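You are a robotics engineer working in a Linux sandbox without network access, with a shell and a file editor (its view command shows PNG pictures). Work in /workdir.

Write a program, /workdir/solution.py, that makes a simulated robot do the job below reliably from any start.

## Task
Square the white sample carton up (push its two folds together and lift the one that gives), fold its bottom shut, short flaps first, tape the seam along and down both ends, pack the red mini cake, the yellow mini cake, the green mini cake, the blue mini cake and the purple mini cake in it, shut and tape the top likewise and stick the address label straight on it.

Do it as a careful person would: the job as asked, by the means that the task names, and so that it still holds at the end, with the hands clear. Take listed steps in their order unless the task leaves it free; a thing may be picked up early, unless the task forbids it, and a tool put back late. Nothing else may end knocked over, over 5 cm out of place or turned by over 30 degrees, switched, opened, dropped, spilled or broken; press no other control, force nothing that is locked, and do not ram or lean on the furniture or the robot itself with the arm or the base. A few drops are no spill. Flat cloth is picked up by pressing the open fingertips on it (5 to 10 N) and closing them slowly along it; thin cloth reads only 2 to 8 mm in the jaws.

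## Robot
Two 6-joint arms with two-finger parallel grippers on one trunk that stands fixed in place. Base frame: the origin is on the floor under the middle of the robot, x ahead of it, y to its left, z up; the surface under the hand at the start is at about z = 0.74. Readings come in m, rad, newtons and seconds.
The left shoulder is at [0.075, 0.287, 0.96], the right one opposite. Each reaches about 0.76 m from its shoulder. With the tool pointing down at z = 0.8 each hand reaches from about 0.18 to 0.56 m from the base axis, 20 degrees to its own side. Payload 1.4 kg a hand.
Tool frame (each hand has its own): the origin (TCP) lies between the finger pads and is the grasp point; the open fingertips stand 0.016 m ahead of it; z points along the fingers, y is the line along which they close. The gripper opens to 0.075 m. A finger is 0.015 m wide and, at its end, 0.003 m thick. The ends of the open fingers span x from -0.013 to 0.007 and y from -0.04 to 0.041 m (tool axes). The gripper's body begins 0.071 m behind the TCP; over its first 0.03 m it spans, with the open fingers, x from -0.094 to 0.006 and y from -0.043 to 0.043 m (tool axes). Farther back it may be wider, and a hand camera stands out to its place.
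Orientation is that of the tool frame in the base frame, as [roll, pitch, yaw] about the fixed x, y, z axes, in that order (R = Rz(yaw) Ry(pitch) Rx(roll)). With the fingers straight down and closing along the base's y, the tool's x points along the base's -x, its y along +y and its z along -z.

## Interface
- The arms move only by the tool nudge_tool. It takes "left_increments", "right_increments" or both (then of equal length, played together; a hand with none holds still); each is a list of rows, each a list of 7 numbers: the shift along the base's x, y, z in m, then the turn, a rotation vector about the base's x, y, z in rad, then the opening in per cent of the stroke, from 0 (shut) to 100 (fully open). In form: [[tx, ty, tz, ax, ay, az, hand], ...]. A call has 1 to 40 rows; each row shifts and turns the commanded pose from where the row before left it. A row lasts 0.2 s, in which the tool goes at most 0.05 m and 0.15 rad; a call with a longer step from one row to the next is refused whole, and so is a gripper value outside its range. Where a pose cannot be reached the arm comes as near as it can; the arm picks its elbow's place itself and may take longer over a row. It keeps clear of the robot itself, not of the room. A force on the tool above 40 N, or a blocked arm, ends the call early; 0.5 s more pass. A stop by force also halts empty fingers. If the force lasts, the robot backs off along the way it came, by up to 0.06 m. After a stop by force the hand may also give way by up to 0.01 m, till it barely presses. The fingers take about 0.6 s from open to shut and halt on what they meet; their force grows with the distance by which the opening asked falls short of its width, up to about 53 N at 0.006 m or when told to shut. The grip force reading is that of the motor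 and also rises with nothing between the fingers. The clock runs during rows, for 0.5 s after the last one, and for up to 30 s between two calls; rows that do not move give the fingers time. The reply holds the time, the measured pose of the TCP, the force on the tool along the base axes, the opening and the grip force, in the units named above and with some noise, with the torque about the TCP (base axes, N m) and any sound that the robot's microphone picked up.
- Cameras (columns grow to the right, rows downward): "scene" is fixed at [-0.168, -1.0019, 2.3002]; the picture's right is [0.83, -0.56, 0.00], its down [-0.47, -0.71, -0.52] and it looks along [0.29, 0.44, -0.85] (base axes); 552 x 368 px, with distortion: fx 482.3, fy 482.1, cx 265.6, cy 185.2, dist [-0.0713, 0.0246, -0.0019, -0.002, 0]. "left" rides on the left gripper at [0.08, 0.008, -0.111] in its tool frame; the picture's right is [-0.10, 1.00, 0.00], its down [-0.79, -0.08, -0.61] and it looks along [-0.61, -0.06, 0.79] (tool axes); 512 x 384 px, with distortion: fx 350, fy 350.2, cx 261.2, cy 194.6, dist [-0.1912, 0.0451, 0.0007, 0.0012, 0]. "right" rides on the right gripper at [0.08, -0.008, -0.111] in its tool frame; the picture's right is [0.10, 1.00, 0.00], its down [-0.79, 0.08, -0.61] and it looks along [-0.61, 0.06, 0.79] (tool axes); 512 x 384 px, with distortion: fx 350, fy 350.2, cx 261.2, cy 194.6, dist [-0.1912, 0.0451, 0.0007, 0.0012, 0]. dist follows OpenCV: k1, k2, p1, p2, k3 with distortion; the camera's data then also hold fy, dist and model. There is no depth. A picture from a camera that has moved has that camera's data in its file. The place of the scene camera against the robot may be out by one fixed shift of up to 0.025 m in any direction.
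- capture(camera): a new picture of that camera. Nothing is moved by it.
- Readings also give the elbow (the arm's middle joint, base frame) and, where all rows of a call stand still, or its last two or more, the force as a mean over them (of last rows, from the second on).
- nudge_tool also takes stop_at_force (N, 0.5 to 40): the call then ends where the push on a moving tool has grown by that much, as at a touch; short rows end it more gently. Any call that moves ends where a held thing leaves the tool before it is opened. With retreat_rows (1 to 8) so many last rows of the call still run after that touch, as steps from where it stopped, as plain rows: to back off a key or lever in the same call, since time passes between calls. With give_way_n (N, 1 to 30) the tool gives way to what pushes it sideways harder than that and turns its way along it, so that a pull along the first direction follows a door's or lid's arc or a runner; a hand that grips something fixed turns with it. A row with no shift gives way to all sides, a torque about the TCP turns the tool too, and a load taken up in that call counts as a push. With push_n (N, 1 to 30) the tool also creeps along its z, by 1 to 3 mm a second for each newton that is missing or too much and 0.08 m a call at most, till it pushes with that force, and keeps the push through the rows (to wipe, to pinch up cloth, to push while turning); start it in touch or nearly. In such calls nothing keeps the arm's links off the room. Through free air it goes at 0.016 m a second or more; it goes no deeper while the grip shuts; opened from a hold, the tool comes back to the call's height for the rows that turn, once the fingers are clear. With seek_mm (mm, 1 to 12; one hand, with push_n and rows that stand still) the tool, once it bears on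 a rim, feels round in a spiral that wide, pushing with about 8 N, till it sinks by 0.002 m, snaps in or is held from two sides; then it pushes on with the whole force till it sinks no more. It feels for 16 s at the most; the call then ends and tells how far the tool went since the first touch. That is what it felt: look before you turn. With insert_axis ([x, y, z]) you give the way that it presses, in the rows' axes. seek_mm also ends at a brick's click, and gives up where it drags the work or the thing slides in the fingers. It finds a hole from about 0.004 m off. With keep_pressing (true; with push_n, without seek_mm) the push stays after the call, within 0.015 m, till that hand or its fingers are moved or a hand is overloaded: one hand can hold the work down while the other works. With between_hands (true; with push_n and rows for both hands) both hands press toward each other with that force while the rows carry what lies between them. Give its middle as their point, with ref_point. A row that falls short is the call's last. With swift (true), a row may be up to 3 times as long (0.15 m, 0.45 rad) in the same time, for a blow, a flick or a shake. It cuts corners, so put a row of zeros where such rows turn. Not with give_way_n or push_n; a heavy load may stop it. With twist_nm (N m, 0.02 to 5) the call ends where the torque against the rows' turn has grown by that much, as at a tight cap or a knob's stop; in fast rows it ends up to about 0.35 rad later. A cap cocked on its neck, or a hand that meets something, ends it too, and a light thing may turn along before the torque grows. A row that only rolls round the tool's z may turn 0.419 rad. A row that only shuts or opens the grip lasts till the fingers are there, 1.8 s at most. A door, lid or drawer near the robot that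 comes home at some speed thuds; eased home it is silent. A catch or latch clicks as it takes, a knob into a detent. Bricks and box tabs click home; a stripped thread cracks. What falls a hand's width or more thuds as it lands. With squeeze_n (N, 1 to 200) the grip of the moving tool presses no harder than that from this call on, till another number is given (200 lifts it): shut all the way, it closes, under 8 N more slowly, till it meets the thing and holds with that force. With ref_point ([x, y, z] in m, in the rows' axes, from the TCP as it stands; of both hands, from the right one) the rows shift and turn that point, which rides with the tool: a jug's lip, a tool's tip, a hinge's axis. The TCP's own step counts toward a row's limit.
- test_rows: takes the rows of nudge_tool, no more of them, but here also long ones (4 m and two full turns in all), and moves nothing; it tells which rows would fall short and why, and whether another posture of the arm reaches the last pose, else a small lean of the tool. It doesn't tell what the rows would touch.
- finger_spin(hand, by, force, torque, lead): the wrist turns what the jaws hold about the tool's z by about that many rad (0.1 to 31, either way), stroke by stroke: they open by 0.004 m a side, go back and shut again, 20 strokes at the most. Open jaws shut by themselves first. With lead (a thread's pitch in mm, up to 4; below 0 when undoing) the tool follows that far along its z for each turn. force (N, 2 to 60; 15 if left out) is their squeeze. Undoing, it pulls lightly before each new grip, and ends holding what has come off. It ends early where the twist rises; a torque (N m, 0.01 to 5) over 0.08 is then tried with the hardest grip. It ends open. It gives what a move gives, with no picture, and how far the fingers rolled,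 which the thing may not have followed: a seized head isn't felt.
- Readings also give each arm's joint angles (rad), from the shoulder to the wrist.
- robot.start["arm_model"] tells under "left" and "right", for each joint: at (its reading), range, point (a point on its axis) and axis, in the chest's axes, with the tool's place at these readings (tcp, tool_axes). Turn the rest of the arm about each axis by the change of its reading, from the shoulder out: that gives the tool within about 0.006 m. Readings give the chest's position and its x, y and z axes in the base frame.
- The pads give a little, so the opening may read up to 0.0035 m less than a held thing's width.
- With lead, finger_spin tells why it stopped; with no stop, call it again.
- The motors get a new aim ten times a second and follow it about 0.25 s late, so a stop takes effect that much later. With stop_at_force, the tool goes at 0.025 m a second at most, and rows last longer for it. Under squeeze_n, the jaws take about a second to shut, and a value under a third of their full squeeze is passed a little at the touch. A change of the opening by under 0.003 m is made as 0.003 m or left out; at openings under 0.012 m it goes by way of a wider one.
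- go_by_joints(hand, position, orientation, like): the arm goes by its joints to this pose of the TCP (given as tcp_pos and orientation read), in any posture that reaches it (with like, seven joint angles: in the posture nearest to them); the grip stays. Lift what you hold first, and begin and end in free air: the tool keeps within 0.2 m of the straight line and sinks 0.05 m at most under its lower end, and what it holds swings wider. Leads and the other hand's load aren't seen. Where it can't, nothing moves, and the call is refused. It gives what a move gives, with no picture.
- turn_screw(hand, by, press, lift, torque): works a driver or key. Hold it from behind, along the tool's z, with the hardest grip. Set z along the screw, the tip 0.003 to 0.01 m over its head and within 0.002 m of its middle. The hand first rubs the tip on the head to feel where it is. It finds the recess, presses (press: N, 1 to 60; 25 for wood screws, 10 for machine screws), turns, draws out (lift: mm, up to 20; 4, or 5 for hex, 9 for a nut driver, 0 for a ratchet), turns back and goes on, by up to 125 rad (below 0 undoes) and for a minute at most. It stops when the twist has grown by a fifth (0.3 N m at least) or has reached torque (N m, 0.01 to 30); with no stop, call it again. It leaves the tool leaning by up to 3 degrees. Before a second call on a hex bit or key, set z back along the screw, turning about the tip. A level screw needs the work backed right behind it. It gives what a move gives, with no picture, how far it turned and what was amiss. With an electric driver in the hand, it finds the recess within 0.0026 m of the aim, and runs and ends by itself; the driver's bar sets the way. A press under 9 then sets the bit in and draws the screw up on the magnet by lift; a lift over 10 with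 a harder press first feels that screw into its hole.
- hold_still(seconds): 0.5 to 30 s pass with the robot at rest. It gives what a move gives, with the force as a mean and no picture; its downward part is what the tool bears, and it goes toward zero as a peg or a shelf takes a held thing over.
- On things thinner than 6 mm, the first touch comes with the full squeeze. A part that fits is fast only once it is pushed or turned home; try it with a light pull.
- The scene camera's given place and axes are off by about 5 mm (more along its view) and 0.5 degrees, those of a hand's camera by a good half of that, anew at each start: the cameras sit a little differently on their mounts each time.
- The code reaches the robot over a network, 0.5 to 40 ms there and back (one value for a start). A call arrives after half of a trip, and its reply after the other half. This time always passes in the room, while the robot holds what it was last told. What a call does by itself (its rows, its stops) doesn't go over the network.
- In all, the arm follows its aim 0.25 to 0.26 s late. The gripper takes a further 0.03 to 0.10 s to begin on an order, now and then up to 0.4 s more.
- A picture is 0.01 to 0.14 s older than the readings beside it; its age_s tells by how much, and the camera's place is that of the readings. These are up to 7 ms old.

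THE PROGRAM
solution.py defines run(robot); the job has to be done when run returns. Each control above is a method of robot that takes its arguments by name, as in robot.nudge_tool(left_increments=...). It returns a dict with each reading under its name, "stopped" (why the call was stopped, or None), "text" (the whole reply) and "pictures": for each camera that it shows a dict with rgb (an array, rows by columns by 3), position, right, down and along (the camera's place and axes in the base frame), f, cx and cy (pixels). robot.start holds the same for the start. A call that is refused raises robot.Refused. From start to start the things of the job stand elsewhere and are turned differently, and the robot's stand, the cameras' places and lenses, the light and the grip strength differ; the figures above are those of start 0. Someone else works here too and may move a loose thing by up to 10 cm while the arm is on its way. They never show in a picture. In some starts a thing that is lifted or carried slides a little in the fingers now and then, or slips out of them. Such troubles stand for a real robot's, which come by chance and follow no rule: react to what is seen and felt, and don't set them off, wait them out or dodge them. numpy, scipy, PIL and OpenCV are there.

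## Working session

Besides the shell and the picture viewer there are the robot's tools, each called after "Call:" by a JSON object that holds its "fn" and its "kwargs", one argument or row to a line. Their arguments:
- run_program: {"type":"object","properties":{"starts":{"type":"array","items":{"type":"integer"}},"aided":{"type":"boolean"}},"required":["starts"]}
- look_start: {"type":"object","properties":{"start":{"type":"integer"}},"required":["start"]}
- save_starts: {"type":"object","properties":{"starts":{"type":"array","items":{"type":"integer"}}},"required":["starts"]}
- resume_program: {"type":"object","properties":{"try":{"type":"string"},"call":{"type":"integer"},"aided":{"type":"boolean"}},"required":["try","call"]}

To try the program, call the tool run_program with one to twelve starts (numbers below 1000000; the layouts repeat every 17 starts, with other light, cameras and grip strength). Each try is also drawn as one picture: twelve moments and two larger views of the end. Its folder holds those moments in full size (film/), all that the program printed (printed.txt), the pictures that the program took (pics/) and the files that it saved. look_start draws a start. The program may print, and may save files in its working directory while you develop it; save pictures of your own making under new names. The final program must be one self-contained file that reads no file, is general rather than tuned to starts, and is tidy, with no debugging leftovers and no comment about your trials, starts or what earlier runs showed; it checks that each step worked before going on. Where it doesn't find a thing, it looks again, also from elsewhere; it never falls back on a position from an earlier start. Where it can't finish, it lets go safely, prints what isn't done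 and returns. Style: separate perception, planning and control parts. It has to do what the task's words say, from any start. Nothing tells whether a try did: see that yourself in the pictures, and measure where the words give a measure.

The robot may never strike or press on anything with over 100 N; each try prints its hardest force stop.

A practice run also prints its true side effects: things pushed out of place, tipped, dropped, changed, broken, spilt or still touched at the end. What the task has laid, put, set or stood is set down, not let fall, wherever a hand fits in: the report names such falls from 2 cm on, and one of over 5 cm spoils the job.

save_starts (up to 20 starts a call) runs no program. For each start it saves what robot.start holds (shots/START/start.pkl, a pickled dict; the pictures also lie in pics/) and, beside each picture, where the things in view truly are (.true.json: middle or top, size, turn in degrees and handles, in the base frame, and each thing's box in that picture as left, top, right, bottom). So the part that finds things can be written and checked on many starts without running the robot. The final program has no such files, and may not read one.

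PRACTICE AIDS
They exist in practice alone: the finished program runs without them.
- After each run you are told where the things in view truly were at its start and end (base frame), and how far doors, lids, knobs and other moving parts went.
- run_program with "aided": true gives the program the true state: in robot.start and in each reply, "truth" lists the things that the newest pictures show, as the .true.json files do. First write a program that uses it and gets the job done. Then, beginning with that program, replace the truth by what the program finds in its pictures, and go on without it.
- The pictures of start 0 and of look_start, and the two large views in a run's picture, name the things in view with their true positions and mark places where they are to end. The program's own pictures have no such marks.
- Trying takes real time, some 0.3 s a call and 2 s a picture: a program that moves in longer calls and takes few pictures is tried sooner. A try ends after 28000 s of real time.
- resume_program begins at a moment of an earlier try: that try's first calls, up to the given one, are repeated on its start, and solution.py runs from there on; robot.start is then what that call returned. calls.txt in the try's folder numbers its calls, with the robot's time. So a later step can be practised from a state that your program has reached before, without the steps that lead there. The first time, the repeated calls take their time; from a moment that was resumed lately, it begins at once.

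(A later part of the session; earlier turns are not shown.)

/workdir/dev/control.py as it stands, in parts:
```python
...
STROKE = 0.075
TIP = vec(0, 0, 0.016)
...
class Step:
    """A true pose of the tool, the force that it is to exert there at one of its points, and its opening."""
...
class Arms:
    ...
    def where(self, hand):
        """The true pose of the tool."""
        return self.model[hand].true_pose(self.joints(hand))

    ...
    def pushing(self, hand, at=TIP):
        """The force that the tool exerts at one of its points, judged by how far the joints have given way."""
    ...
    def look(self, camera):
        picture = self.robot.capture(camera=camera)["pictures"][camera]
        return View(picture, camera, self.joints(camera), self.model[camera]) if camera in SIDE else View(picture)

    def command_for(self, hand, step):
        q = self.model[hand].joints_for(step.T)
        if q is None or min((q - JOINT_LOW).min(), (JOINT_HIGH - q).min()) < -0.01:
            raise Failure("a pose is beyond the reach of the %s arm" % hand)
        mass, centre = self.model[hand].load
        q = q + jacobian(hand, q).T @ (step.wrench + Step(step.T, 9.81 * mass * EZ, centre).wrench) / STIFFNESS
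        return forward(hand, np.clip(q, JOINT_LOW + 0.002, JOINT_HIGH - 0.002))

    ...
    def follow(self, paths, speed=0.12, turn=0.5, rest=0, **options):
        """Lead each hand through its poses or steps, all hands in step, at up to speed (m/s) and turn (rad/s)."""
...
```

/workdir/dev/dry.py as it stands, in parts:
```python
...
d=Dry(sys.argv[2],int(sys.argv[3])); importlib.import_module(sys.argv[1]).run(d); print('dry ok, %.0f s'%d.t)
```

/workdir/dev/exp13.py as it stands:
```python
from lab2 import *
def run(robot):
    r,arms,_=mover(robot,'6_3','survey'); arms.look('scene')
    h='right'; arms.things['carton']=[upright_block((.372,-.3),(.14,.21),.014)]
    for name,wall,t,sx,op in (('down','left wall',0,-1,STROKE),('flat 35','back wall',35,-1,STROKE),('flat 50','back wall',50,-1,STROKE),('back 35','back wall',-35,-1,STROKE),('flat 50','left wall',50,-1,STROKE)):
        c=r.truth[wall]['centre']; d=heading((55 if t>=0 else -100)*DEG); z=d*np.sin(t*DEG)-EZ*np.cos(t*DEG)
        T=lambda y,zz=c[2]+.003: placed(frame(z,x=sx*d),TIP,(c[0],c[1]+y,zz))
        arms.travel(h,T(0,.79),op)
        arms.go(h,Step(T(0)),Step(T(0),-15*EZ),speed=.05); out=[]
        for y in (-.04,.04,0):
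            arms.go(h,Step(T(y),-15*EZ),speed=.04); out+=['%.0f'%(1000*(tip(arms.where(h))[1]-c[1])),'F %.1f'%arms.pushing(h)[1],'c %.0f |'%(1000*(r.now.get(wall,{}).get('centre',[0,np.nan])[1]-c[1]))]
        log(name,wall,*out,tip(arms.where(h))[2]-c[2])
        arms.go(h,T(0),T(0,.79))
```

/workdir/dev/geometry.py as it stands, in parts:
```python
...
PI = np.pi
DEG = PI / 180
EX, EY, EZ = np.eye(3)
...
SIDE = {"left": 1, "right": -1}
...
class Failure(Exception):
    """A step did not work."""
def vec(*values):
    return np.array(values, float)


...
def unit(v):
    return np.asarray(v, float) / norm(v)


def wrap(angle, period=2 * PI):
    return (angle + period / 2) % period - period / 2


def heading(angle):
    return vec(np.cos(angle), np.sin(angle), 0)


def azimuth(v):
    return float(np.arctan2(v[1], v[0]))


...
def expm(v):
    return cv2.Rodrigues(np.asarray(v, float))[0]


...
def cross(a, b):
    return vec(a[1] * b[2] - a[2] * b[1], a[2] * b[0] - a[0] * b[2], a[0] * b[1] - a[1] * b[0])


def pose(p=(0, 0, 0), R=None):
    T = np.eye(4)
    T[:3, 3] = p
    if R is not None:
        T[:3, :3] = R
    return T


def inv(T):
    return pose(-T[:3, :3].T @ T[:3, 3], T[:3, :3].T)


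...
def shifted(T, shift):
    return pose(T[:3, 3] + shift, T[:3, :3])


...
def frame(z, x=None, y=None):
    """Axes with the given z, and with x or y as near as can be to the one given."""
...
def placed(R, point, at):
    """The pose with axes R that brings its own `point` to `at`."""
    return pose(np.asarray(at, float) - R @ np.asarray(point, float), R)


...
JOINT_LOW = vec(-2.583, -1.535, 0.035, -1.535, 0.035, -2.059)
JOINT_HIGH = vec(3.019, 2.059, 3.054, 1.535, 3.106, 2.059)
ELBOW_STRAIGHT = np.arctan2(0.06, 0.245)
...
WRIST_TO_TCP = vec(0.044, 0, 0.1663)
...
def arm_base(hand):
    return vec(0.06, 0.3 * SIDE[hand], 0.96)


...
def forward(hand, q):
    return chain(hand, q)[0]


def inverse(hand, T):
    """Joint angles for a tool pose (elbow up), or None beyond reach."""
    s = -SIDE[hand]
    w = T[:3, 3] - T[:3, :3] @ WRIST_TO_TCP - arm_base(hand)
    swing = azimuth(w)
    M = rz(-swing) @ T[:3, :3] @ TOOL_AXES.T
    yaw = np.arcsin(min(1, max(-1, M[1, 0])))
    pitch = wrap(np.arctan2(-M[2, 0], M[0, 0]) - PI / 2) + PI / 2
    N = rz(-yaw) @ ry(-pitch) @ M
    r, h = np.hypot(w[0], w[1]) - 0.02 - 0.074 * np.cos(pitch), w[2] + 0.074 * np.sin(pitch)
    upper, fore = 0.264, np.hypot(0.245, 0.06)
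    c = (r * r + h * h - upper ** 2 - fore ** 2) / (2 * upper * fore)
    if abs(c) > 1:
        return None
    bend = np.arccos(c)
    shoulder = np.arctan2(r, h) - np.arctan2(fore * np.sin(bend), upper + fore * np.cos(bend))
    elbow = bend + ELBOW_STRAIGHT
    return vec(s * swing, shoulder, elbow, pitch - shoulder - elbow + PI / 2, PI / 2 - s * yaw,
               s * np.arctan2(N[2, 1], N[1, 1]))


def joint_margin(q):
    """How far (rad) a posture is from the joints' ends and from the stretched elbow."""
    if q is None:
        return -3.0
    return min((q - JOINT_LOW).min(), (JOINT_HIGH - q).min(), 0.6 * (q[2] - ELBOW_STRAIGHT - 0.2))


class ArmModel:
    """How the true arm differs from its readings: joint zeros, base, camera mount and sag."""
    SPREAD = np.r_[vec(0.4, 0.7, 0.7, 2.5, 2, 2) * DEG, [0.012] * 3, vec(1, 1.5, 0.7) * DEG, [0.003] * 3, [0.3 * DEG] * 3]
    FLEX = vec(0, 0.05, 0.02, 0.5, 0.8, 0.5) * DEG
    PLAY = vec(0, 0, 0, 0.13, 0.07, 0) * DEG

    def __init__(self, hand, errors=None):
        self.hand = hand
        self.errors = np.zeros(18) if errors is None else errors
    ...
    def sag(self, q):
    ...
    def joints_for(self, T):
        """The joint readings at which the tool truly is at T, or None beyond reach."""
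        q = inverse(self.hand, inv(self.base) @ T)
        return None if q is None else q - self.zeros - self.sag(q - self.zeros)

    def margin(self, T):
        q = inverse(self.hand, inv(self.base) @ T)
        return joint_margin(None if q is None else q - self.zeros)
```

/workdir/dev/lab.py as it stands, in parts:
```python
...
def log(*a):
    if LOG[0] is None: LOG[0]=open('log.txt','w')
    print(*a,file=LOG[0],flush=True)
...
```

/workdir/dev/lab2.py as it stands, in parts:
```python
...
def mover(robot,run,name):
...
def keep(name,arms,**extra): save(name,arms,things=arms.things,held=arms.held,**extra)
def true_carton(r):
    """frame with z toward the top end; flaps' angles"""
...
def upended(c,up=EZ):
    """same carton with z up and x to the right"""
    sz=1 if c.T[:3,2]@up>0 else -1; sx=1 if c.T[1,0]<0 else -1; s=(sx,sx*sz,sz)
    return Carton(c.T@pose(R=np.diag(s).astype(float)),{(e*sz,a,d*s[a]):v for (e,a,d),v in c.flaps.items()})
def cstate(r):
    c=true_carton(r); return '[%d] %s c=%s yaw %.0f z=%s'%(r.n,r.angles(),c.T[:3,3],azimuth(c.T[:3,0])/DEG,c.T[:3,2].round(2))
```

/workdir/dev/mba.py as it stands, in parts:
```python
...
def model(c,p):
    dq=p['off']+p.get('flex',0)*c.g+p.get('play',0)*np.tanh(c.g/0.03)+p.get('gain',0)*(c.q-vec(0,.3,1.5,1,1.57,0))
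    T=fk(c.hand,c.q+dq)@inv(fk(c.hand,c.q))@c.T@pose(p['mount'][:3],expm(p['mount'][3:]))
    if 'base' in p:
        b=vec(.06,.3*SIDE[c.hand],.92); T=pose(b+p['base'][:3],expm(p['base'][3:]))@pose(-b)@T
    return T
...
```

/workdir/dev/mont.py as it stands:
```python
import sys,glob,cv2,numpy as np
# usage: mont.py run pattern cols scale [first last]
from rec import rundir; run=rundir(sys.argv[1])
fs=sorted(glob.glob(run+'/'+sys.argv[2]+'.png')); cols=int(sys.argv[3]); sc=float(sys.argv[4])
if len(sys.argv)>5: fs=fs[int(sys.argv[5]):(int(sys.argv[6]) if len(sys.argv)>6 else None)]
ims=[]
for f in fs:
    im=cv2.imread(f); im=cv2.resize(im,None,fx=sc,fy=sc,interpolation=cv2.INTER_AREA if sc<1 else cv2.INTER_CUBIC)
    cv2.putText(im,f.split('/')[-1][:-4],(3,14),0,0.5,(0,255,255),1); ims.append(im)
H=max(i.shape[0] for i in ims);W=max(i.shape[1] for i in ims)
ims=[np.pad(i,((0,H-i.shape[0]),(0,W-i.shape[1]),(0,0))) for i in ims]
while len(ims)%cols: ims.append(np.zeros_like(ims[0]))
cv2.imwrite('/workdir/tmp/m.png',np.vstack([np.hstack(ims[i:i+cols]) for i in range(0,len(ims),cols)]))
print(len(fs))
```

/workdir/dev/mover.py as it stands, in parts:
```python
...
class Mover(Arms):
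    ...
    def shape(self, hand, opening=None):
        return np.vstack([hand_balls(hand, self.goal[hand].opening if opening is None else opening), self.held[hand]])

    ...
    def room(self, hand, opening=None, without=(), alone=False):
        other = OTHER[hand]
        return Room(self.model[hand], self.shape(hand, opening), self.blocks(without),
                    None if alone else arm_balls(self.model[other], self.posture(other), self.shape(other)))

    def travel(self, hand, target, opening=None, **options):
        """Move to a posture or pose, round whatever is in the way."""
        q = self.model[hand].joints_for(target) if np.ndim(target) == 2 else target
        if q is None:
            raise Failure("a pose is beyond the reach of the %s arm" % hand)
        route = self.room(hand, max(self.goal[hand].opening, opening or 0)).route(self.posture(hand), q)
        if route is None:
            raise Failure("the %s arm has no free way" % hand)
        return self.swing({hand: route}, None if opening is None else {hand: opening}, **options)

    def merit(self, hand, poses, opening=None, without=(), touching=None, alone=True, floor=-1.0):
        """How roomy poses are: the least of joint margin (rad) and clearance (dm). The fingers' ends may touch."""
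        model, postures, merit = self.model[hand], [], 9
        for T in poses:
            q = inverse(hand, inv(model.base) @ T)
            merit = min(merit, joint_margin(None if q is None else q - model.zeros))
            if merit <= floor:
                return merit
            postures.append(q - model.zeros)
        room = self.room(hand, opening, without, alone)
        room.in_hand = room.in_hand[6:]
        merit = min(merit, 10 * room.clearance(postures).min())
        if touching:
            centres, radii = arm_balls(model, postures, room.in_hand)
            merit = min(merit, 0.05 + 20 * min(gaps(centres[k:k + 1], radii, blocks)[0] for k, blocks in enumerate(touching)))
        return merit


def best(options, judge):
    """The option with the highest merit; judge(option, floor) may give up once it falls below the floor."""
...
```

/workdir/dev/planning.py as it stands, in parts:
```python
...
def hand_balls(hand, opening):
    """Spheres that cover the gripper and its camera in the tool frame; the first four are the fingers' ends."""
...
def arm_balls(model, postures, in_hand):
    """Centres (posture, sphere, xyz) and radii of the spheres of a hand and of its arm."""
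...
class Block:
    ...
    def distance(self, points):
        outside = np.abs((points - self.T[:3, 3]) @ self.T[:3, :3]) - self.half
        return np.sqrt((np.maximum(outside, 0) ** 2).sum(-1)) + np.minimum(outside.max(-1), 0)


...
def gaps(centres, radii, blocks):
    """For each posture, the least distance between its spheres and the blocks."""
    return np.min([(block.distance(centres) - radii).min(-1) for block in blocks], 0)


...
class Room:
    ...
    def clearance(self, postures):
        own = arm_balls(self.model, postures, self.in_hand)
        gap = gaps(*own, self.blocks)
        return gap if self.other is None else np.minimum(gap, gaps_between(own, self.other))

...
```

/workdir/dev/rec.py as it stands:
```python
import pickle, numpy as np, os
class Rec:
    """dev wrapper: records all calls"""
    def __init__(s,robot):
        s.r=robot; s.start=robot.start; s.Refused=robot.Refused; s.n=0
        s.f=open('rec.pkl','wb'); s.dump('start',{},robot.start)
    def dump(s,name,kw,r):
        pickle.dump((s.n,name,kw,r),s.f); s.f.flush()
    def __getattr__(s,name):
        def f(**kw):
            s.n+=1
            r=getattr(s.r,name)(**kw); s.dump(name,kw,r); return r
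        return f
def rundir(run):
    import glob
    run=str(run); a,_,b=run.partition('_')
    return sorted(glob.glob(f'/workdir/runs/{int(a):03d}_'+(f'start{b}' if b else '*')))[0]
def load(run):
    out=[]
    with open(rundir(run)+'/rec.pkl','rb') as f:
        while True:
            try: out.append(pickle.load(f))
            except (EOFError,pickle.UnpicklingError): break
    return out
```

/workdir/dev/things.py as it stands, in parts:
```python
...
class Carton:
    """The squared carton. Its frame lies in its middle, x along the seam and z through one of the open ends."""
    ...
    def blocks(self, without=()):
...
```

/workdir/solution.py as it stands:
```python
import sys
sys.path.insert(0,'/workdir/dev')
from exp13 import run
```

View /workdir/tmp/m.png

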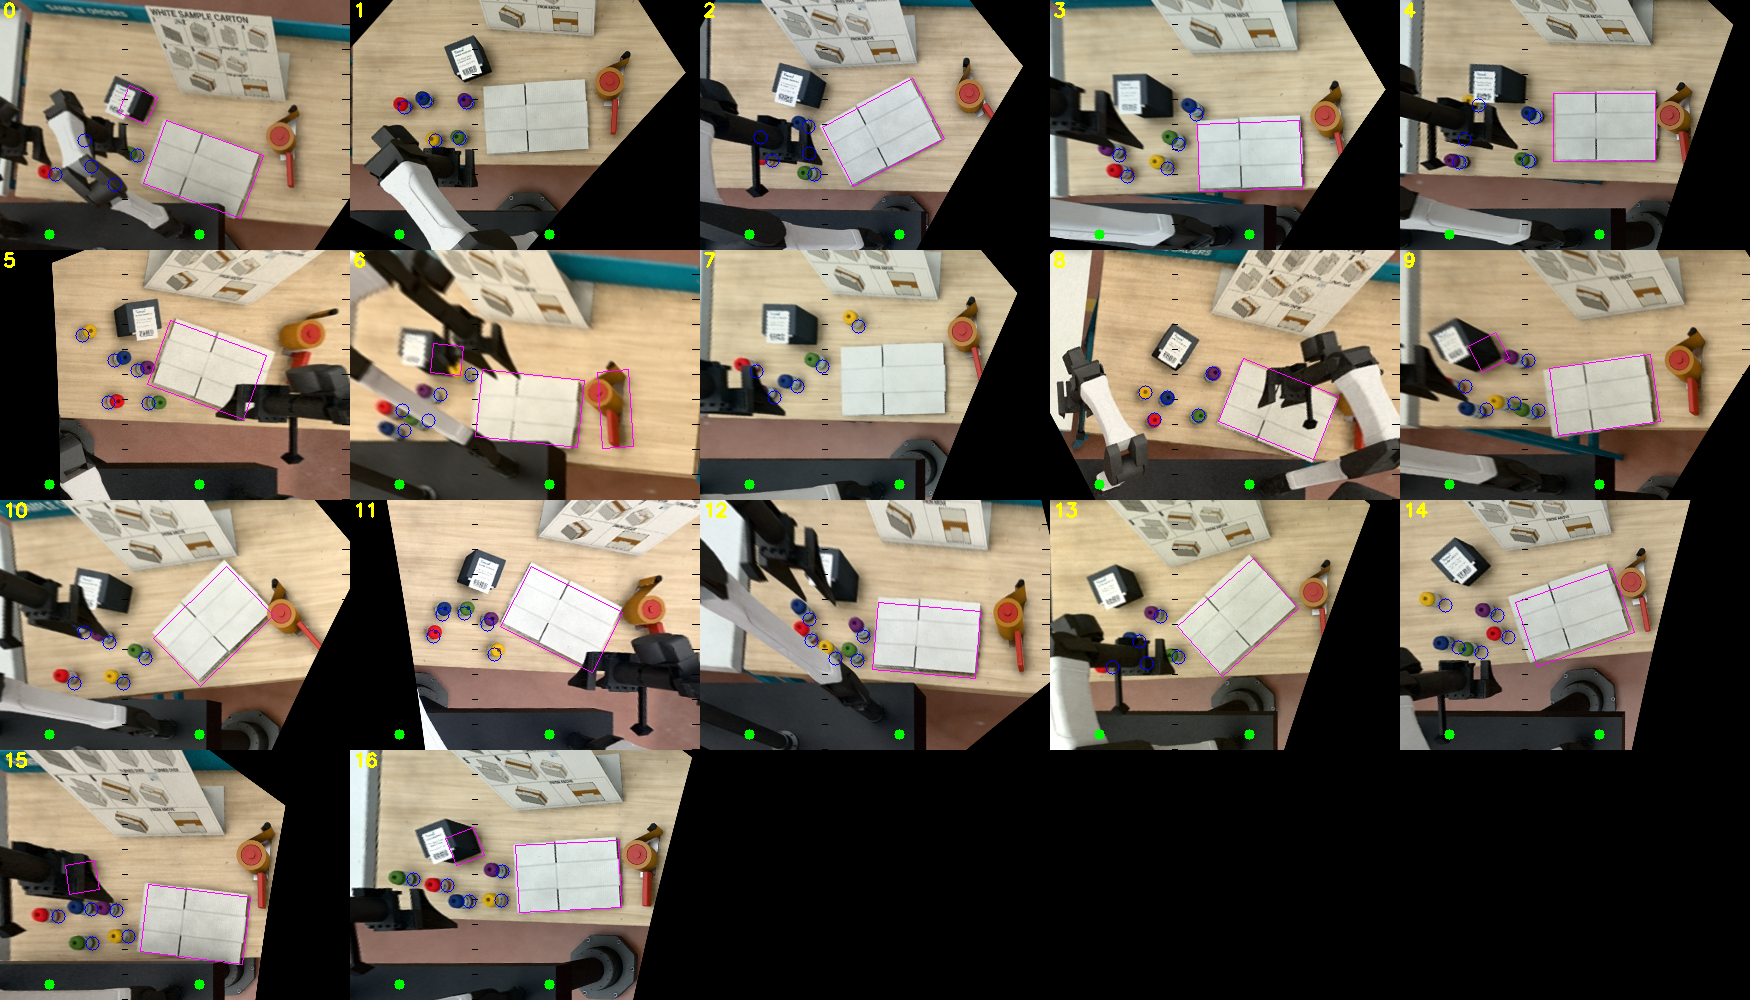

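```bash
cd /workdir/dev; cat > exp10.py <<'EOF'
from lab2 import *
def carry(arms,r,carton,centre,yaw,tip_by,squeeze=9,alphas=range(58,80,4),lift=.02):
    T0=carton.T; u=T0[:3,0]*np.sign(-T0[1,0]); u=unit(u*vec(1,1,0)); c0=T0[:3,3]; y0=azimuth(u); c1=vec(*centre,0)
    def box(t,lift):
        R=rz((yaw-y0)*t)@expm(-u*t*tip_by)@T0[:3,:3]; c=c0+(c1-c0)*t
        low=min((b.T[:3,3]-c0)@(R@T0[:3,:3].T)[2]-np.abs((R@T0[:3,:3].T@b.T[:3,:3])[2])@b.half for b in carton.blocks())
        c[2]=TABLE_Z-low+lift
        return pose(c,R)
    boxes=[T0]+[box(t,lift) for t in np.linspace(0,1,10)]+[box(1,-.002)]
    touching=[Carton(B,carton.flaps).blocks() for B in boxes]
    grips={}
    for h in SIDE:
        n=SIDE[h]*u
        def grip(o):
            a,b,p=np.radians(o); z=np.cos(a)*(np.cos(b)*cross(EZ,u)-np.sin(b)*EZ)+np.sin(a)*n
            return inv(T0)@placed(frame(z,x=n)@rz(p),TIP,c0-n*.126)
        o,m=best([o for o in itertools.product(alphas,range(-10,50,5),(0,180)) if o[2]==0 or o[0]>62],lambda o,f: arms.merit(h,[B@grip(o) for B in boxes],STROKE,('carton',),touching,floor=f))
        log(h,o,m); grips[h]=grip(o)
    inward=lambda h,B: B[:3,:3]@T0[:3,:3].T@u*SIDE[h]
    S=lambda h,B,F,out=0: Step(shifted(B@grips[h],-out*inward(h,B)),F*inward(h,B))
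    for h in SIDE: arms.travel(h,S(h,T0,0,.025).T,STROKE)
    arms.follow({h:[S(h,T0,0,.002),S(h,T0,squeeze)] for h in SIDE},speed=.05); log('squeezed',cstate(r),[arms.pushing(h).round(1) for h in SIDE])
    for part in (boxes[1:6],boxes[6:11],boxes[11:]):
        arms.follow({h:[S(h,B,squeeze) for B in part] for h in SIDE},speed=.08,turn=.4); arms.look('scene'); log(cstate(r),'plan',part[-1][:3,3],part[-1][:3,2].round(2),[arms.pushing(h).round(1) for h in SIDE])
    arms.follow({h:[S(h,boxes[-1],0),S(h,boxes[-1],0,.025)] for h in SIDE},speed=.05)
    arms.look('scene'); log('free',cstate(r))
def run(robot):
    r,arms,_=mover(robot,'20_3','square'); arms.look('scene')
    c=arms.things['carton']=true_carton(r); log(cstate(r))
    carry(arms,r,c,(.39,-.19),-117*DEG,0,alphas=range(42,70,4),lift=0)
    c=arms.things['carton']=true_carton(r); keep('turned',arms)
    if c.T[1,0]<-.95: c=arms.things['carton']=Carton(pose((.39,-.19,.8285),rz(-27*DEG)@c.T[:3,:3]),c.flaps)
    carry(arms,r,c,(.40,-.18),-114*DEG,PI/2)
    arms.things['carton']=upended(true_carton(r))
    keep('stood',arms)
EOF
sed -i 's/exp13/exp10/' ../solution.py; python dry.py exp10 20_3 141 2>&1 | tail -1; grep -E '^(left|right)' ../tmp/dry/log.txt
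```

```text
geometry.Failure: a pose is beyond the reach of the left arm
left (42, 45, 0) -0.07921848107376536
right (54, 45, 0) 0.059110848070644054
```

```bash
cd /workdir/dev; cat >> lab2.py <<'EOF'
def why(arms,hand,poses,opening=None,without=(),touching=None):
    m=arms.model[hand]; qs=[m.joints_for(T) for T in poses]
    if any(q is None for q in qs): return 'reach %s'%[k for k,q in enumerate(qs) if q is None]
    Q=np.array(qs); M=np.minimum(Q-JOINT_LOW,JOINT_HIGH-Q); M[:,2]=np.minimum(M[:,2],.6*(Q[:,2]-ELBOW_STRAIGHT-.2))
    k,j=np.unravel_index(M.argmin(),M.shape); out='J%d@%d %.2f(q=%.2f)'%(j+1,k,M.min(),Q[k,j])
    C,R=arm_balls(m,Q,arms.shape(hand,opening)[6:]); worst=[]
    for name,t in arms.things.items():
        if name in without: continue
        D=np.min([b.distance(C)-R for b in (t.blocks() if hasattr(t,'blocks') else t)],0); k,j=np.unravel_index(D.argmin(),D.shape); worst.append((D.min(),name,k,j+6))
    if touching:
        D=np.array([np.min([b.distance(C[k])-R for b in bl],0) for k,bl in enumerate(touching)]); k,j=np.unravel_index(D.argmin(),D.shape); worst.append((D.min(),'touch',k,j+6))
    return out+' '+' '.join('%s@%d ball%d %.0fmm'%(n,k,j,1000*d) for d,n,k,j in sorted(worst)[:2])
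EOF
sed -i "s/log(h,o,m); grips\[h\]=grip(o)/log(h,o,m,why(arms,h,[B@grip(o) for B in boxes],STROKE,('carton',),touching)); grips[h]=grip(o)/" exp10.py; python dry.py exp10 20_3 141 2>&1 | tail -1; grep -E '^(left|right)' ../tmp/dry/log.txt
```

```text
geometry.Failure: a pose is beyond the reach of the left arm
left (42, 45, 0) -0.07921848107376536 J6@0 -0.03(q=2.09) feeder@11 ball20 -5mm touch@4 ball28 18mm
right (54, 45, 0) 0.059110848070644054 J3@10 0.25(q=2.81) fixed@10 ball23 6mm gun@0 ball29 20mm
```

```bash
cd /workdir/dev; sed -i "s/if o\[2\]==0 or o\[0\]>62\]/if o[2]==0 or o[0]>min(alphas)+3]/" exp10.py; sed -i "s/(.39,-.19),-117/(.385,-.205),-117/; s/pose((.39,-.19,.8285)/pose((.385,-.205,.8285)/" exp10.py;  python dry.py exp10 20_3 141 2>&1 | tail -1; grep -E '^(left|right)' ../tmp/dry/log.txt
```

```text
geometry.Failure: a pose is beyond the reach of the left arm
left (50, 45, 180) 0.13420382703871966 J6@10 0.64(q=-1.42) touch@0 ball18 11mm feeder@11 ball28 19mm
right (58, 45, 0) 0.010458103423725482 J5@8 0.37(q=0.41) gun@0 ball29 3mm fixed@10 ball23 7mm
left (66, 10, 180) -0.04252083751046656 J3@10 -0.01(q=0.43) cake2@0 ball6 1mm feeder@0 ball28 4mm
right (70, 35, 0) 0.18404921226143345 J4@10 0.17(q=1.36) fixed@0 ball28 19mm gun@0 ball29 43mm
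```

```bash
cd /workdir/dev; python - <<'EOF'
s=open('geometry.py').read()
a=s.index("def inverse(hand, T):"); b=s.index("class ArmModel:")
s=s[:a]+'''def inverse(hand, T):
    """Joint angles (elbow up) for one tool pose or an array of them; beyond reach the elbow's angle turns negative."""
    s, R = -SIDE[hand], T[..., :3, :3]
    w = T[..., :3, 3] - R @ WRIST_TO_TCP - arm_base(hand)
    swing = np.arctan2(w[..., 1], w[..., 0])
    c, n = np.cos(swing)[..., None], np.sin(swing)[..., None]
    ahead, across, up = c * R[..., 0, :] + n * R[..., 1, :], c * R[..., 1, :] - n * R[..., 0, :], R[..., 2, :]
    yaw = np.arcsin(np.clip(across[..., 2], -1, 1))
    pitch = wrap(np.arctan2(-up[..., 2], ahead[..., 2]) - PI / 2) + PI / 2
    roll = np.arctan2(across[..., 0], across[..., 1])
    r, h = np.hypot(w[..., 0], w[..., 1]) - 0.02 - 0.074 * np.cos(pitch), w[..., 2] + 0.074 * np.sin(pitch)
    upper, fore = 0.264, np.hypot(0.245, 0.06)
    cosine = (r * r + h * h - upper ** 2 - fore ** 2) / (2 * upper * fore)
    bend = np.arccos(np.clip(cosine, -1, 1))
    shoulder = np.arctan2(r, h) - np.arctan2(fore * np.sin(bend), upper + fore * np.cos(bend))
    elbow = bend + ELBOW_STRAIGHT
    return np.stack([s * swing, shoulder, np.where(cosine > 1, 0.9 - cosine, elbow), pitch - shoulder - elbow + PI / 2,
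                     PI / 2 - s * yaw, s * roll], -1)


def joint_margin(q):
    """How far (rad) postures are from the joints' ends and from the stretched elbow."""
    return np.minimum(np.minimum(q - JOINT_LOW, JOINT_HIGH - q).min(-1), 0.6 * (q[..., 2] - ELBOW_STRAIGHT - 0.2))


'''+s[b:]
s=s.replace('''        """The joint readings at which the tool truly is at T, or None beyond reach."""
        q = inverse(self.hand, inv(self.base) @ T)
        return None if q is None else q - self.zeros - self.sag(q - self.zeros)

    def margin(self, T):
        q = inverse(self.hand, inv(self.base) @ T)
        return joint_margin(None if q is None else q - self.zeros)''','''        """The joint readings at which the tool truly is at T."""
        q = self.rough_joints(T)
        return q - self.sag(q)

    def rough_joints(self, poses):
        return inverse(self.hand, inv(self.base) @ poses) - self.zeros

    def margin(self, poses):
        return joint_margin(self.rough_joints(poses))''')
open('geometry.py','w').write(s)
s=open('control.py').read()
s=s.replace("if q is None or min(","if min(")
open('control.py','w').write(s)
s=open('mover.py').read()
s=s.replace('''        if q is None:
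            raise Failure("a pose is beyond the reach of the %s arm" % hand)
''','''        if joint_margin(q) < -0.1:
            raise Failure("a pose is beyond the reach of the %s arm" % hand)
''')
a=s.index("        model, postures, merit = self.model"); b=s.index("        room = self.room(hand, opening, without, alone)")
s=s[:a]+'''        model = self.model[hand]
        postures = model.rough_joints(np.array(poses))
        merit = joint_margin(postures).min()
        if merit <= floor:
            return merit
'''+s[b:]
open('mover.py','w').write(s)
EOF
python - <<'EOF'
from geometry import *
rng=np.random.default_rng(0); e=0
for h in SIDE:
    Q=rng.uniform([-1,-.3,.6,-1.2,.2,-2],[1,1,2.4,1.2,2.9,2],(200,6)); T=np.array([forward(h,q) for q in Q]); print(np.percentile(np.abs(inverse(h,T)-Q).max(1),[50,90,100]))
EOF
cat > tumb1.py <<'EOF'
from mover import *
np.set_printoptions(precision=2,suppress=True,linewidth=200)
A=np.radians([58,64,70,78,90,102,110,116]); B=np.radians(np.arange(-30,141,10))
def table(h,c,yaw,half=.126):
    """merit for each beta, best over alpha and finger swap"""
    u=heading(yaw); v=cross(EZ,u); n=SIDE[h]*u
    T=[]
    for b in B:
        d=np.cos(b)*v-np.sin(b)*EZ; y=cross(d,n)
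        for a in A:
            for s in (1,-1): T.append(placed(frame(np.cos(a)*d+np.sin(a)*n if s>0 else -np.cos(a)*d+np.sin(a)*n,y=s*y),TIP,c-n*half))
    q=inverse(h,np.array(T)); m=np.minimum(joint_margin(q),10*gaps(*arm_balls(ArmModel(h),q,hand_balls(h,STROKE)),TRUNK+[TABLE]))
    return m.reshape(len(B),len(A),2).max(1)
for y in (0,-.05,-.1,-.15,-.2,-.25):
    row=[]
    for x in (.30,.34,.38,.42,.46,.50):
        out=[]
        for yaw in range(-130,-79,5):
            ms=[]
            for h in SIDE:
                t=[table(h,vec(x,y,z),yaw*DEG) for z in (.829,.915,.88)]
                ms.append(max(min(t[0][k,s],t[1][k:k+10,s].min(),t[2][k+9,s]) for k in range(len(B)-9) for s in (0,1)))
            out.append((min(ms),yaw))
        row.append('%.2f/%d'%max(out))
    print(y,*row)
EOF
python tumb1.py
```

```text
[5.55111512e-16 1.67643677e-15 6.28318531e+00]
[5.55111512e-16 1.88737914e-15 6.28318531e+00]
0 0.24/-90 0.27/-90 0.28/-90 0.24/-90 0.28/-90 0.27/-90
-0.05 0.18/-100 0.27/-95 0.28/-100 0.24/-100 0.27/-95 0.23/-95
-0.1 0.08/-100 0.19/-95 0.22/-100 0.27/-105 0.25/-105 0.21/-100
-0.15 0.03/-90 0.08/-100 0.20/-115 0.21/-105 0.19/-110 0.17/-105
-0.2 -0.06/-110 0.02/-95 0.13/-115 0.16/-115 0.14/-110 0.09/-105
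-0.25 -0.13/-115 -0.06/-105 0.06/-115 0.09/-110 0.08/-110 0.05/-110
```

```bash
cd /workdir/dev; python - <<'EOF'
s=open('mover.py').read()
a=s.index("    def merit(self")
s=s[:a]+'''    def merits(self, hand, poses, opening=None, without=(), touched=(), alone=True):
        """How roomy each pose is: the least of joint margin (rad) and clearance (dm).
        The fingers' ends count for nothing, and the hand may come close to the touched blocks."""
        poses = np.asarray(poses)
        postures = self.model[hand].rough_joints(poses.reshape(-1, 4, 4))
        merits = joint_margin(postures)
        reached = merits > -0.05
        if reached.any():
            room = self.room(hand, opening, without, alone)
            room.in_hand = room.in_hand[6:]
            room_merits = 10 * room.clearance(postures[reached])
            if touched:
                room_merits = np.minimum(room_merits, 0.05 + 20 * gaps(*arm_balls(room.model, postures[reached], room.in_hand), touched))
            merits[reached] = np.minimum(merits[reached], room_merits)
        return merits.reshape(poses.shape[:-2])


def roomiest(merits, step=1):
    """Merits by (waypoint, manner, setting): one manner, and a setting at each waypoint that changes by little.
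    Returns the manner, the settings and their least merit."""
    cost = np.exp(-np.clip(merits, -0.5, 0.5) / 0.06)
    settings = np.arange(merits.shape[2])
    change = np.abs(settings[:, None] - settings)
    change = np.where(change > step, 1e9, 0.003 * change ** 2)
    total, came_from = cost[0], []
    for row in cost[1:]:
        options = total[:, None, :] + change
        came_from.append(options.argmin(2))
        total = options.min(2) + row
    manner, setting = np.unravel_index(total.argmin(), total.shape)
    chosen = [setting]
    for back in came_from[::-1]:
        chosen.insert(0, back[manner, chosen[0]])
    return manner, chosen, float(merits[np.arange(len(chosen)), manner, chosen].min())
'''
open('mover.py','w').write(s)
s=open('lab2.py').read()
s=s.replace("""qs=[m.joints_for(T) for T in poses]
    if any(q is None for q in qs): return 'reach %s'%[k for k,q in enumerate(qs) if q is None]
""","""qs=[m.joints_for(T) for T in poses]
""")
open('lab2.py','w').write(s)
s=open('exp10.py').read()
a=s.index("    grips={}"); b=s.index("    inward=")
s=s[:a]+'''    plan={}
    for h in SIDE:
        n=SIDE[h]*u; manners=[(b,s) for b in range(-35,50,5) for s in (1,-1)]
        def grip(b,s,tilt):
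            d=np.cos(b*DEG)*cross(EZ,u)-np.sin(b*DEG)*EZ
            return inv(T0)@placed(frame(n,x=-s*d)@ry(-tilt*DEG),TIP,c0-n*.126)
        G=np.array([[grip(*m,t) for t in tilts] for m in manners])
        k,idx,m=roomiest(np.array([arms.merits(h,B@G,STROKE,('carton',),t) for B,t in zip(boxes,touching)]),2)
        plan[h]=[B@G[k,i] for B,i in zip(boxes,idx)]
        log(h,manners[k],[tilts[i] for i in idx],round(m,2),why(arms,h,plan[h],STROKE,('carton',),touching))
'''+s[b:]
s=s.replace("alphas=range(58,80,4)","tilts=range(-28,35,4)").replace("alphas=range(42,70,4)","tilts=range(-44,50,4)")
s=s.replace("S=lambda h,B,F,out=0: Step(shifted(B@grips[h],-out*inward(h,B)),F*inward(h,B))","S=lambda h,k,F,out=0: Step(shifted(plan[h][k],-out*inward(h,boxes[k])),F*inward(h,boxes[k]))")
s=s.replace("S(h,T0,","S(h,0,").replace("S(h,boxes[-1],","S(h,-1,").replace("(boxes[1:6],boxes[6:11],boxes[11:])","(range(1,6),range(6,11),[11])").replace("part[-1][:3,3],part[-1][:3,2]","boxes[part[-1]][:3,3],boxes[part[-1]][:3,2]")
s=s.replace("(.385,-.205),-117","(.385,-.19),-110").replace("pose((.385,-.205,.8285),rz(-27*DEG)","pose((.385,-.19,.8285),rz(-20*DEG)").replace("(.40,-.18),-114","(.39,-.18),-108")
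open('exp10.py','w').write(s)
EOF
python dry.py exp10 20_3 141 2>&1 | tail -1; grep -E '^(left|right)' ../tmp/dry/log.txt
```

```text
dry ok, 26 s
left (45, -1) [-36, -36, -36, -36, -36, -36, -36, -40, -40, -40, -40, -40] 0.14 J4@0 0.58(q=-0.96) touch@7 ball18 12mm feeder@11 ball28 19mm
right (45, 1) [44, 44, 44, 44, 44, 44, 44, 44, 40, 36, 32, 32] 0.38 J5@11 0.37(q=0.41) touch@7 ball28 27mm fixed@11 ball10 39mm
left (15, -1) [-28, -24, -24, -24, -24, -24, -24, -24, -24, -24, -24, -28] -0.02 J4@0 0.05(q=-1.49) feeder@0 ball28 4mm cake2@0 ball6 6mm
right (25, 1) [28, 32, 32, 32, 32, 32, 32, 32, 32, 32, 32, 32] 0.18 J4@10 0.17(q=1.37) fixed@1 ball31 25mm touch@7 ball6 49mm
```

Call:
{"fn": "resume_program", "kwargs": {
  "try": "020_start3",
  "call": 141,
  "aided": true
}}

```text
start 3: the program crashed; ended at 171 s after 17 calls; force stops 0; side effects: so carton right is still touched; so carton left is still touched; picture: runs/028_start3/film.png
truly, at the start (base frame, m): white sample carton middle [0.372, -0.214, 0.742], turned -88.0 degrees; mini cake middle [0.294, 0.19, 0.76], turned 18.0 degrees; white sample carton inside top [0.327, -0.216, 0.828], turned -88.0 degrees; mini cake middle [0.327, 0.031, 0.76], turned -106.0 degrees; mini cake middle [0.42, -0.016, 0.76], turned -171.0 degrees; mini cake middle [0.541, -0.087, 0.76], turned 9.0 degrees; mini cake middle [0.376, 0.221, 0.76], turned -108.0 degrees; address label middle [0.537, 0.071, 0.815], turned -88.0 degrees; white sample carton left bottom flap middle [0.28, -0.183, 0.749], turned to 0.0 degrees (shut 90.0, open 0.0); white sample carton left wall middle [0.37, -0.179, 0.749], turned to 2.0 degrees (shut 90.0, open 0.0); white sample carton front bottom flap middle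 [0.278, -0.218, 0.742], turned to 0.0 degrees (shut 90.0, open 0.0); white sample carton left top flap middle [0.46, -0.175, 0.749], turned to 0.0 degrees (shut 90.0, open 0.0); white sample carton front top flap middle [0.465, -0.21, 0.742], turned to 0.0 degrees (shut 90.0, open 0.0); white sample carton back bottom flap middle [0.285, -0.388, 0.752], turned to 0.0 degrees (shut 90.0, open 0.0); white sample carton back wall middle [0.379, -0.384, 0.752], turned to 178.0 degrees (shut 90.0, open 0.0); white sample carton right bottom flap middle [0.29, -0.423, 0.745], turned to -0.0 degrees (shut 90.0, open 0.0)
truly, at the end (base frame, m): mini cake middle [0.294, 0.19, 0.76], turned 18.0 degrees; white sample carton inside top [0.366, -0.115, 0.865], turned -116.0 degrees; mini cake middle [0.327, 0.031, 0.76], turned -106.0 degrees; mini cake middle [0.42, -0.012, 0.76], turned -171.0 degrees; mini cake middle [0.555, -0.077, 0.76], turned 14.0 degrees; mini cake middle [0.376, 0.221, 0.76], turned -108.0 degrees; address label middle [0.537, 0.071, 0.815], turned -88.0 degrees; white sample carton right wall middle [0.334, -0.283, 0.904], turned to 56.4 degrees (shut 90.0, open 0.0); white sample carton right bottom flap middle [0.254, -0.243, 0.906], turned to 0.2 degrees (shut 90.0, open 0.0); white sample carton right top flap middle [0.415, -0.322, 0.902], turned to -0.0 degrees (shut 90.0, open 0.0); white sample carton left wall middle [0.435, -0.075, 0.827], turned to 56.4 degrees (shut 90.0, open 0.0); white sample carton back wall middle [0.377, -0.198, 0.95], turned to 123.6 degrees (shut 90.0, open 0.0); white sample carton left bottom flap middle [0.354, -0.035, 0.829], turned to -0.0 degrees (shut 90.0, open 0.0); white sample carton left top flap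 middle [0.515, -0.115, 0.825], turned to 0.1 degrees (shut 90.0, open 0.0); white sample carton back bottom flap middle [0.293, -0.157, 0.952], turned to 0.0 degrees (shut 90.0, open 0.0); white sample carton back top flap middle [0.461, -0.24, 0.947], turned to 0.5 degrees (shut 90.0, open 0.0)
truly, parts that move: white sample carton left bottom flap turns from 90 (shut) to 0 (open) degrees: 0 at the start, 0 to 0 on the way, -0 at the end; white sample carton left wall turns from 90 (shut) to 0 (open) degrees: 2 at the start, 2 to 105.2 on the way, 56.4 at the end; white sample carton front bottom flap turns from 90 (shut) to 0 (open) degrees: 0 at the start, 0 to 0.5 on the way, 0.5 at the end; white sample carton left top flap turns from 90 (shut) to 0 (open) degrees: 0 at the start, 0 to 3.3 on the way, 0.1 at the end; white sample carton front top flap turns from 90 (shut) to 0 (open) degrees: 0 at the start, 0 to 0.1 on the way, 0.1 at the end; white sample carton back bottom flap turns from 90 (shut) to 0 (open) degrees: 0 at the start, 0 to 0 on the way, 0 at the end; white sample carton back wall turns from 90 (shut) to 0 (open) degrees: 178 at the start, 74.8 to 178 on the way, 123.6 at the end; white sample carton right bottom flap turns from 90 (shut) to 0 (open) degrees: -0 at the start, -0 to 0.2 on the way, 0.2 at the end
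ck turned 153
Traceback (most recent call last):
  File "/workdir/dev/exp10.py", line 35, in run
    carry(arms,r,c,(.39,-.18),-108*DEG,PI/2)
    ~~~~~^^^^^^^^^^^^^^^^^^^^^^^^^^^^^^^^^^^
  File "/workdir/dev/exp10.py", line 26, in carry
    arms.follow({h:[S(h,B,squeeze) for B in part] for h in SIDE},speed=.08,turn=.4); arms.look('scene'); log(cstate(r),'plan',boxes[part[-1]][:3,3],boxes[part[-1]][:3,2].round(2),[arms.pushing(h).round(1) for h in SIDE])
    ~~~~~~~~~~~^^^^^^^^^^^^^^^^^^^^^^^^^^^^^^^^^^^^^^^^^^^^^^^^^^^^^^^^^^^^^^^^^^^^
  File "/workdir/dev/control.py", line 118, in follow
    d, sent = difference(a.T, b.T), difference(self.command_for(hand, a), self.command_for(hand, b))
                                                                          ~~~~~~~~~~~~~~~~^^^^^^^^^
  File "/workdir/dev/control.py", line 86, in command_for
    raise Failure("a pose is beyond the reach of the %s arm" % hand)
geometry.Failure: a pose is beyond the reach of the right arm
```

```bash
cd /workdir/dev; cat ../runs/028_start3/log.txt; python mont.py 28 'pics/*scene' 3 0.9 -6
```

```text
[142] kw=86.9 ltf=1.3 lw=93.1 rbf=0.2 rw=93.1 c=[ 0.374 -0.219  0.828] yaw -90 z=[ 1.   -0.01  0.  ]
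left (45, -1) [-36, -36, -36, -36, -36, -36, -36, -40, -40, -40, -40, -40] 0.14 J4@0 0.58(q=-0.96) touch@7 ball18 12mm feeder@11 ball28 19mm
right (45, 1) [44, 44, 44, 44, 44, 44, 44, 44, 40, 36, 32, 32] 0.38 J5@11 0.37(q=0.41) touch@7 ball28 27mm fixed@11 ball10 39mm
squeezed [145] ktf=0.5 kw=90.0 ltf=1.3 lw=90.0 rbf=0.2 rw=90.0 c=[ 0.374 -0.218  0.829] yaw -91 z=[ 1.   -0.01  0.  ] [array([  2.2, -10.8,  -1.8]), array([ 1.2,  9.7, -0.5])]
[147] ktf=0.5 kw=92.6 ltf=1.3 lw=87.5 rbf=0.2 rw=87.4 c=[ 0.368 -0.205  0.829] yaw -96 z=[ 0.99 -0.11 -0.  ] plan [ 0.379 -0.206  0.83 ] [ 0.99 -0.16  0.  ] [array([  0.1, -10.1,  -1.3]), array([0.5, 8.5, 0.5])]
[149] ktf=0.5 kw=92.3 ftf=0.1 ltf=1.3 lw=87.7 rbf=0.2 rw=87.7 c=[ 0.365 -0.184  0.829] yaw -108 z=[ 0.95 -0.3  -0.  ] plan [ 0.385 -0.19   0.83 ] [ 0.94 -0.34  0.  ] [array([-2.6, -7.7, -0. ]), array([1.7, 8.2, 0.7])]
[151] ktf=0.5 kw=92.3 ftf=0.1 ltf=1.3 lw=87.7 rbf=0.2 rw=87.7 c=[ 0.365 -0.184  0.829] yaw -108 z=[ 0.95 -0.3  -0.  ] plan [ 0.385 -0.19   0.828] [ 0.94 -0.34  0.  ] [array([-2.5, -7.9, -0.1]), array([2.8, 8.4, 0.5])]
free [153] ktf=0.5 kw=92.2 ftf=0.1 ltf=1.3 lw=87.8 rbf=0.2 rw=87.8 c=[ 0.365 -0.184  0.829] yaw -108 z=[ 0.95 -0.3   0.  ]
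ck turned 153
left (20, -1) [-28, -28, -28, -28, -28, -28, -28, -28, -24, -24, -24, -28] -0.03 J3@11 0.24(q=0.84) feeder@0 ball12 -1mm cake2@0 ball6 13mm
right (40, 1) [8, 4, 8, 12, 20, 24, 28, 28, 28, 28, 24, 24] -0.0 J4@10 -0.01(q=1.55) fixed@0 ball28 -0mm touch@8 ball7 51mm
squeezed [156] ktf=0.5 kw=95.9 ftf=0.1 ltf=3.3 lw=84.1 rbf=0.2 rw=84.1 c=[ 0.368 -0.177  0.828] yaw -108 z=[ 0.95 -0.31 -0.  ] [array([-5.5, -8.5, -1.2]), array([16.2, 15.5, -1.4])]
[158] kw=123.6 ltf=0.1 lw=56.4 rbf=0.2 rw=56.4 c=[ 0.383 -0.183  0.866] yaw -115 z=[ 0.91 -0.42 -0.01] plan [ 0.387 -0.186  0.916] [ 0.67 -0.37 -0.64] [array([-0.9, -1.7, -0.1]), array([ 1. ,  2.7, -0.2])]
6
```

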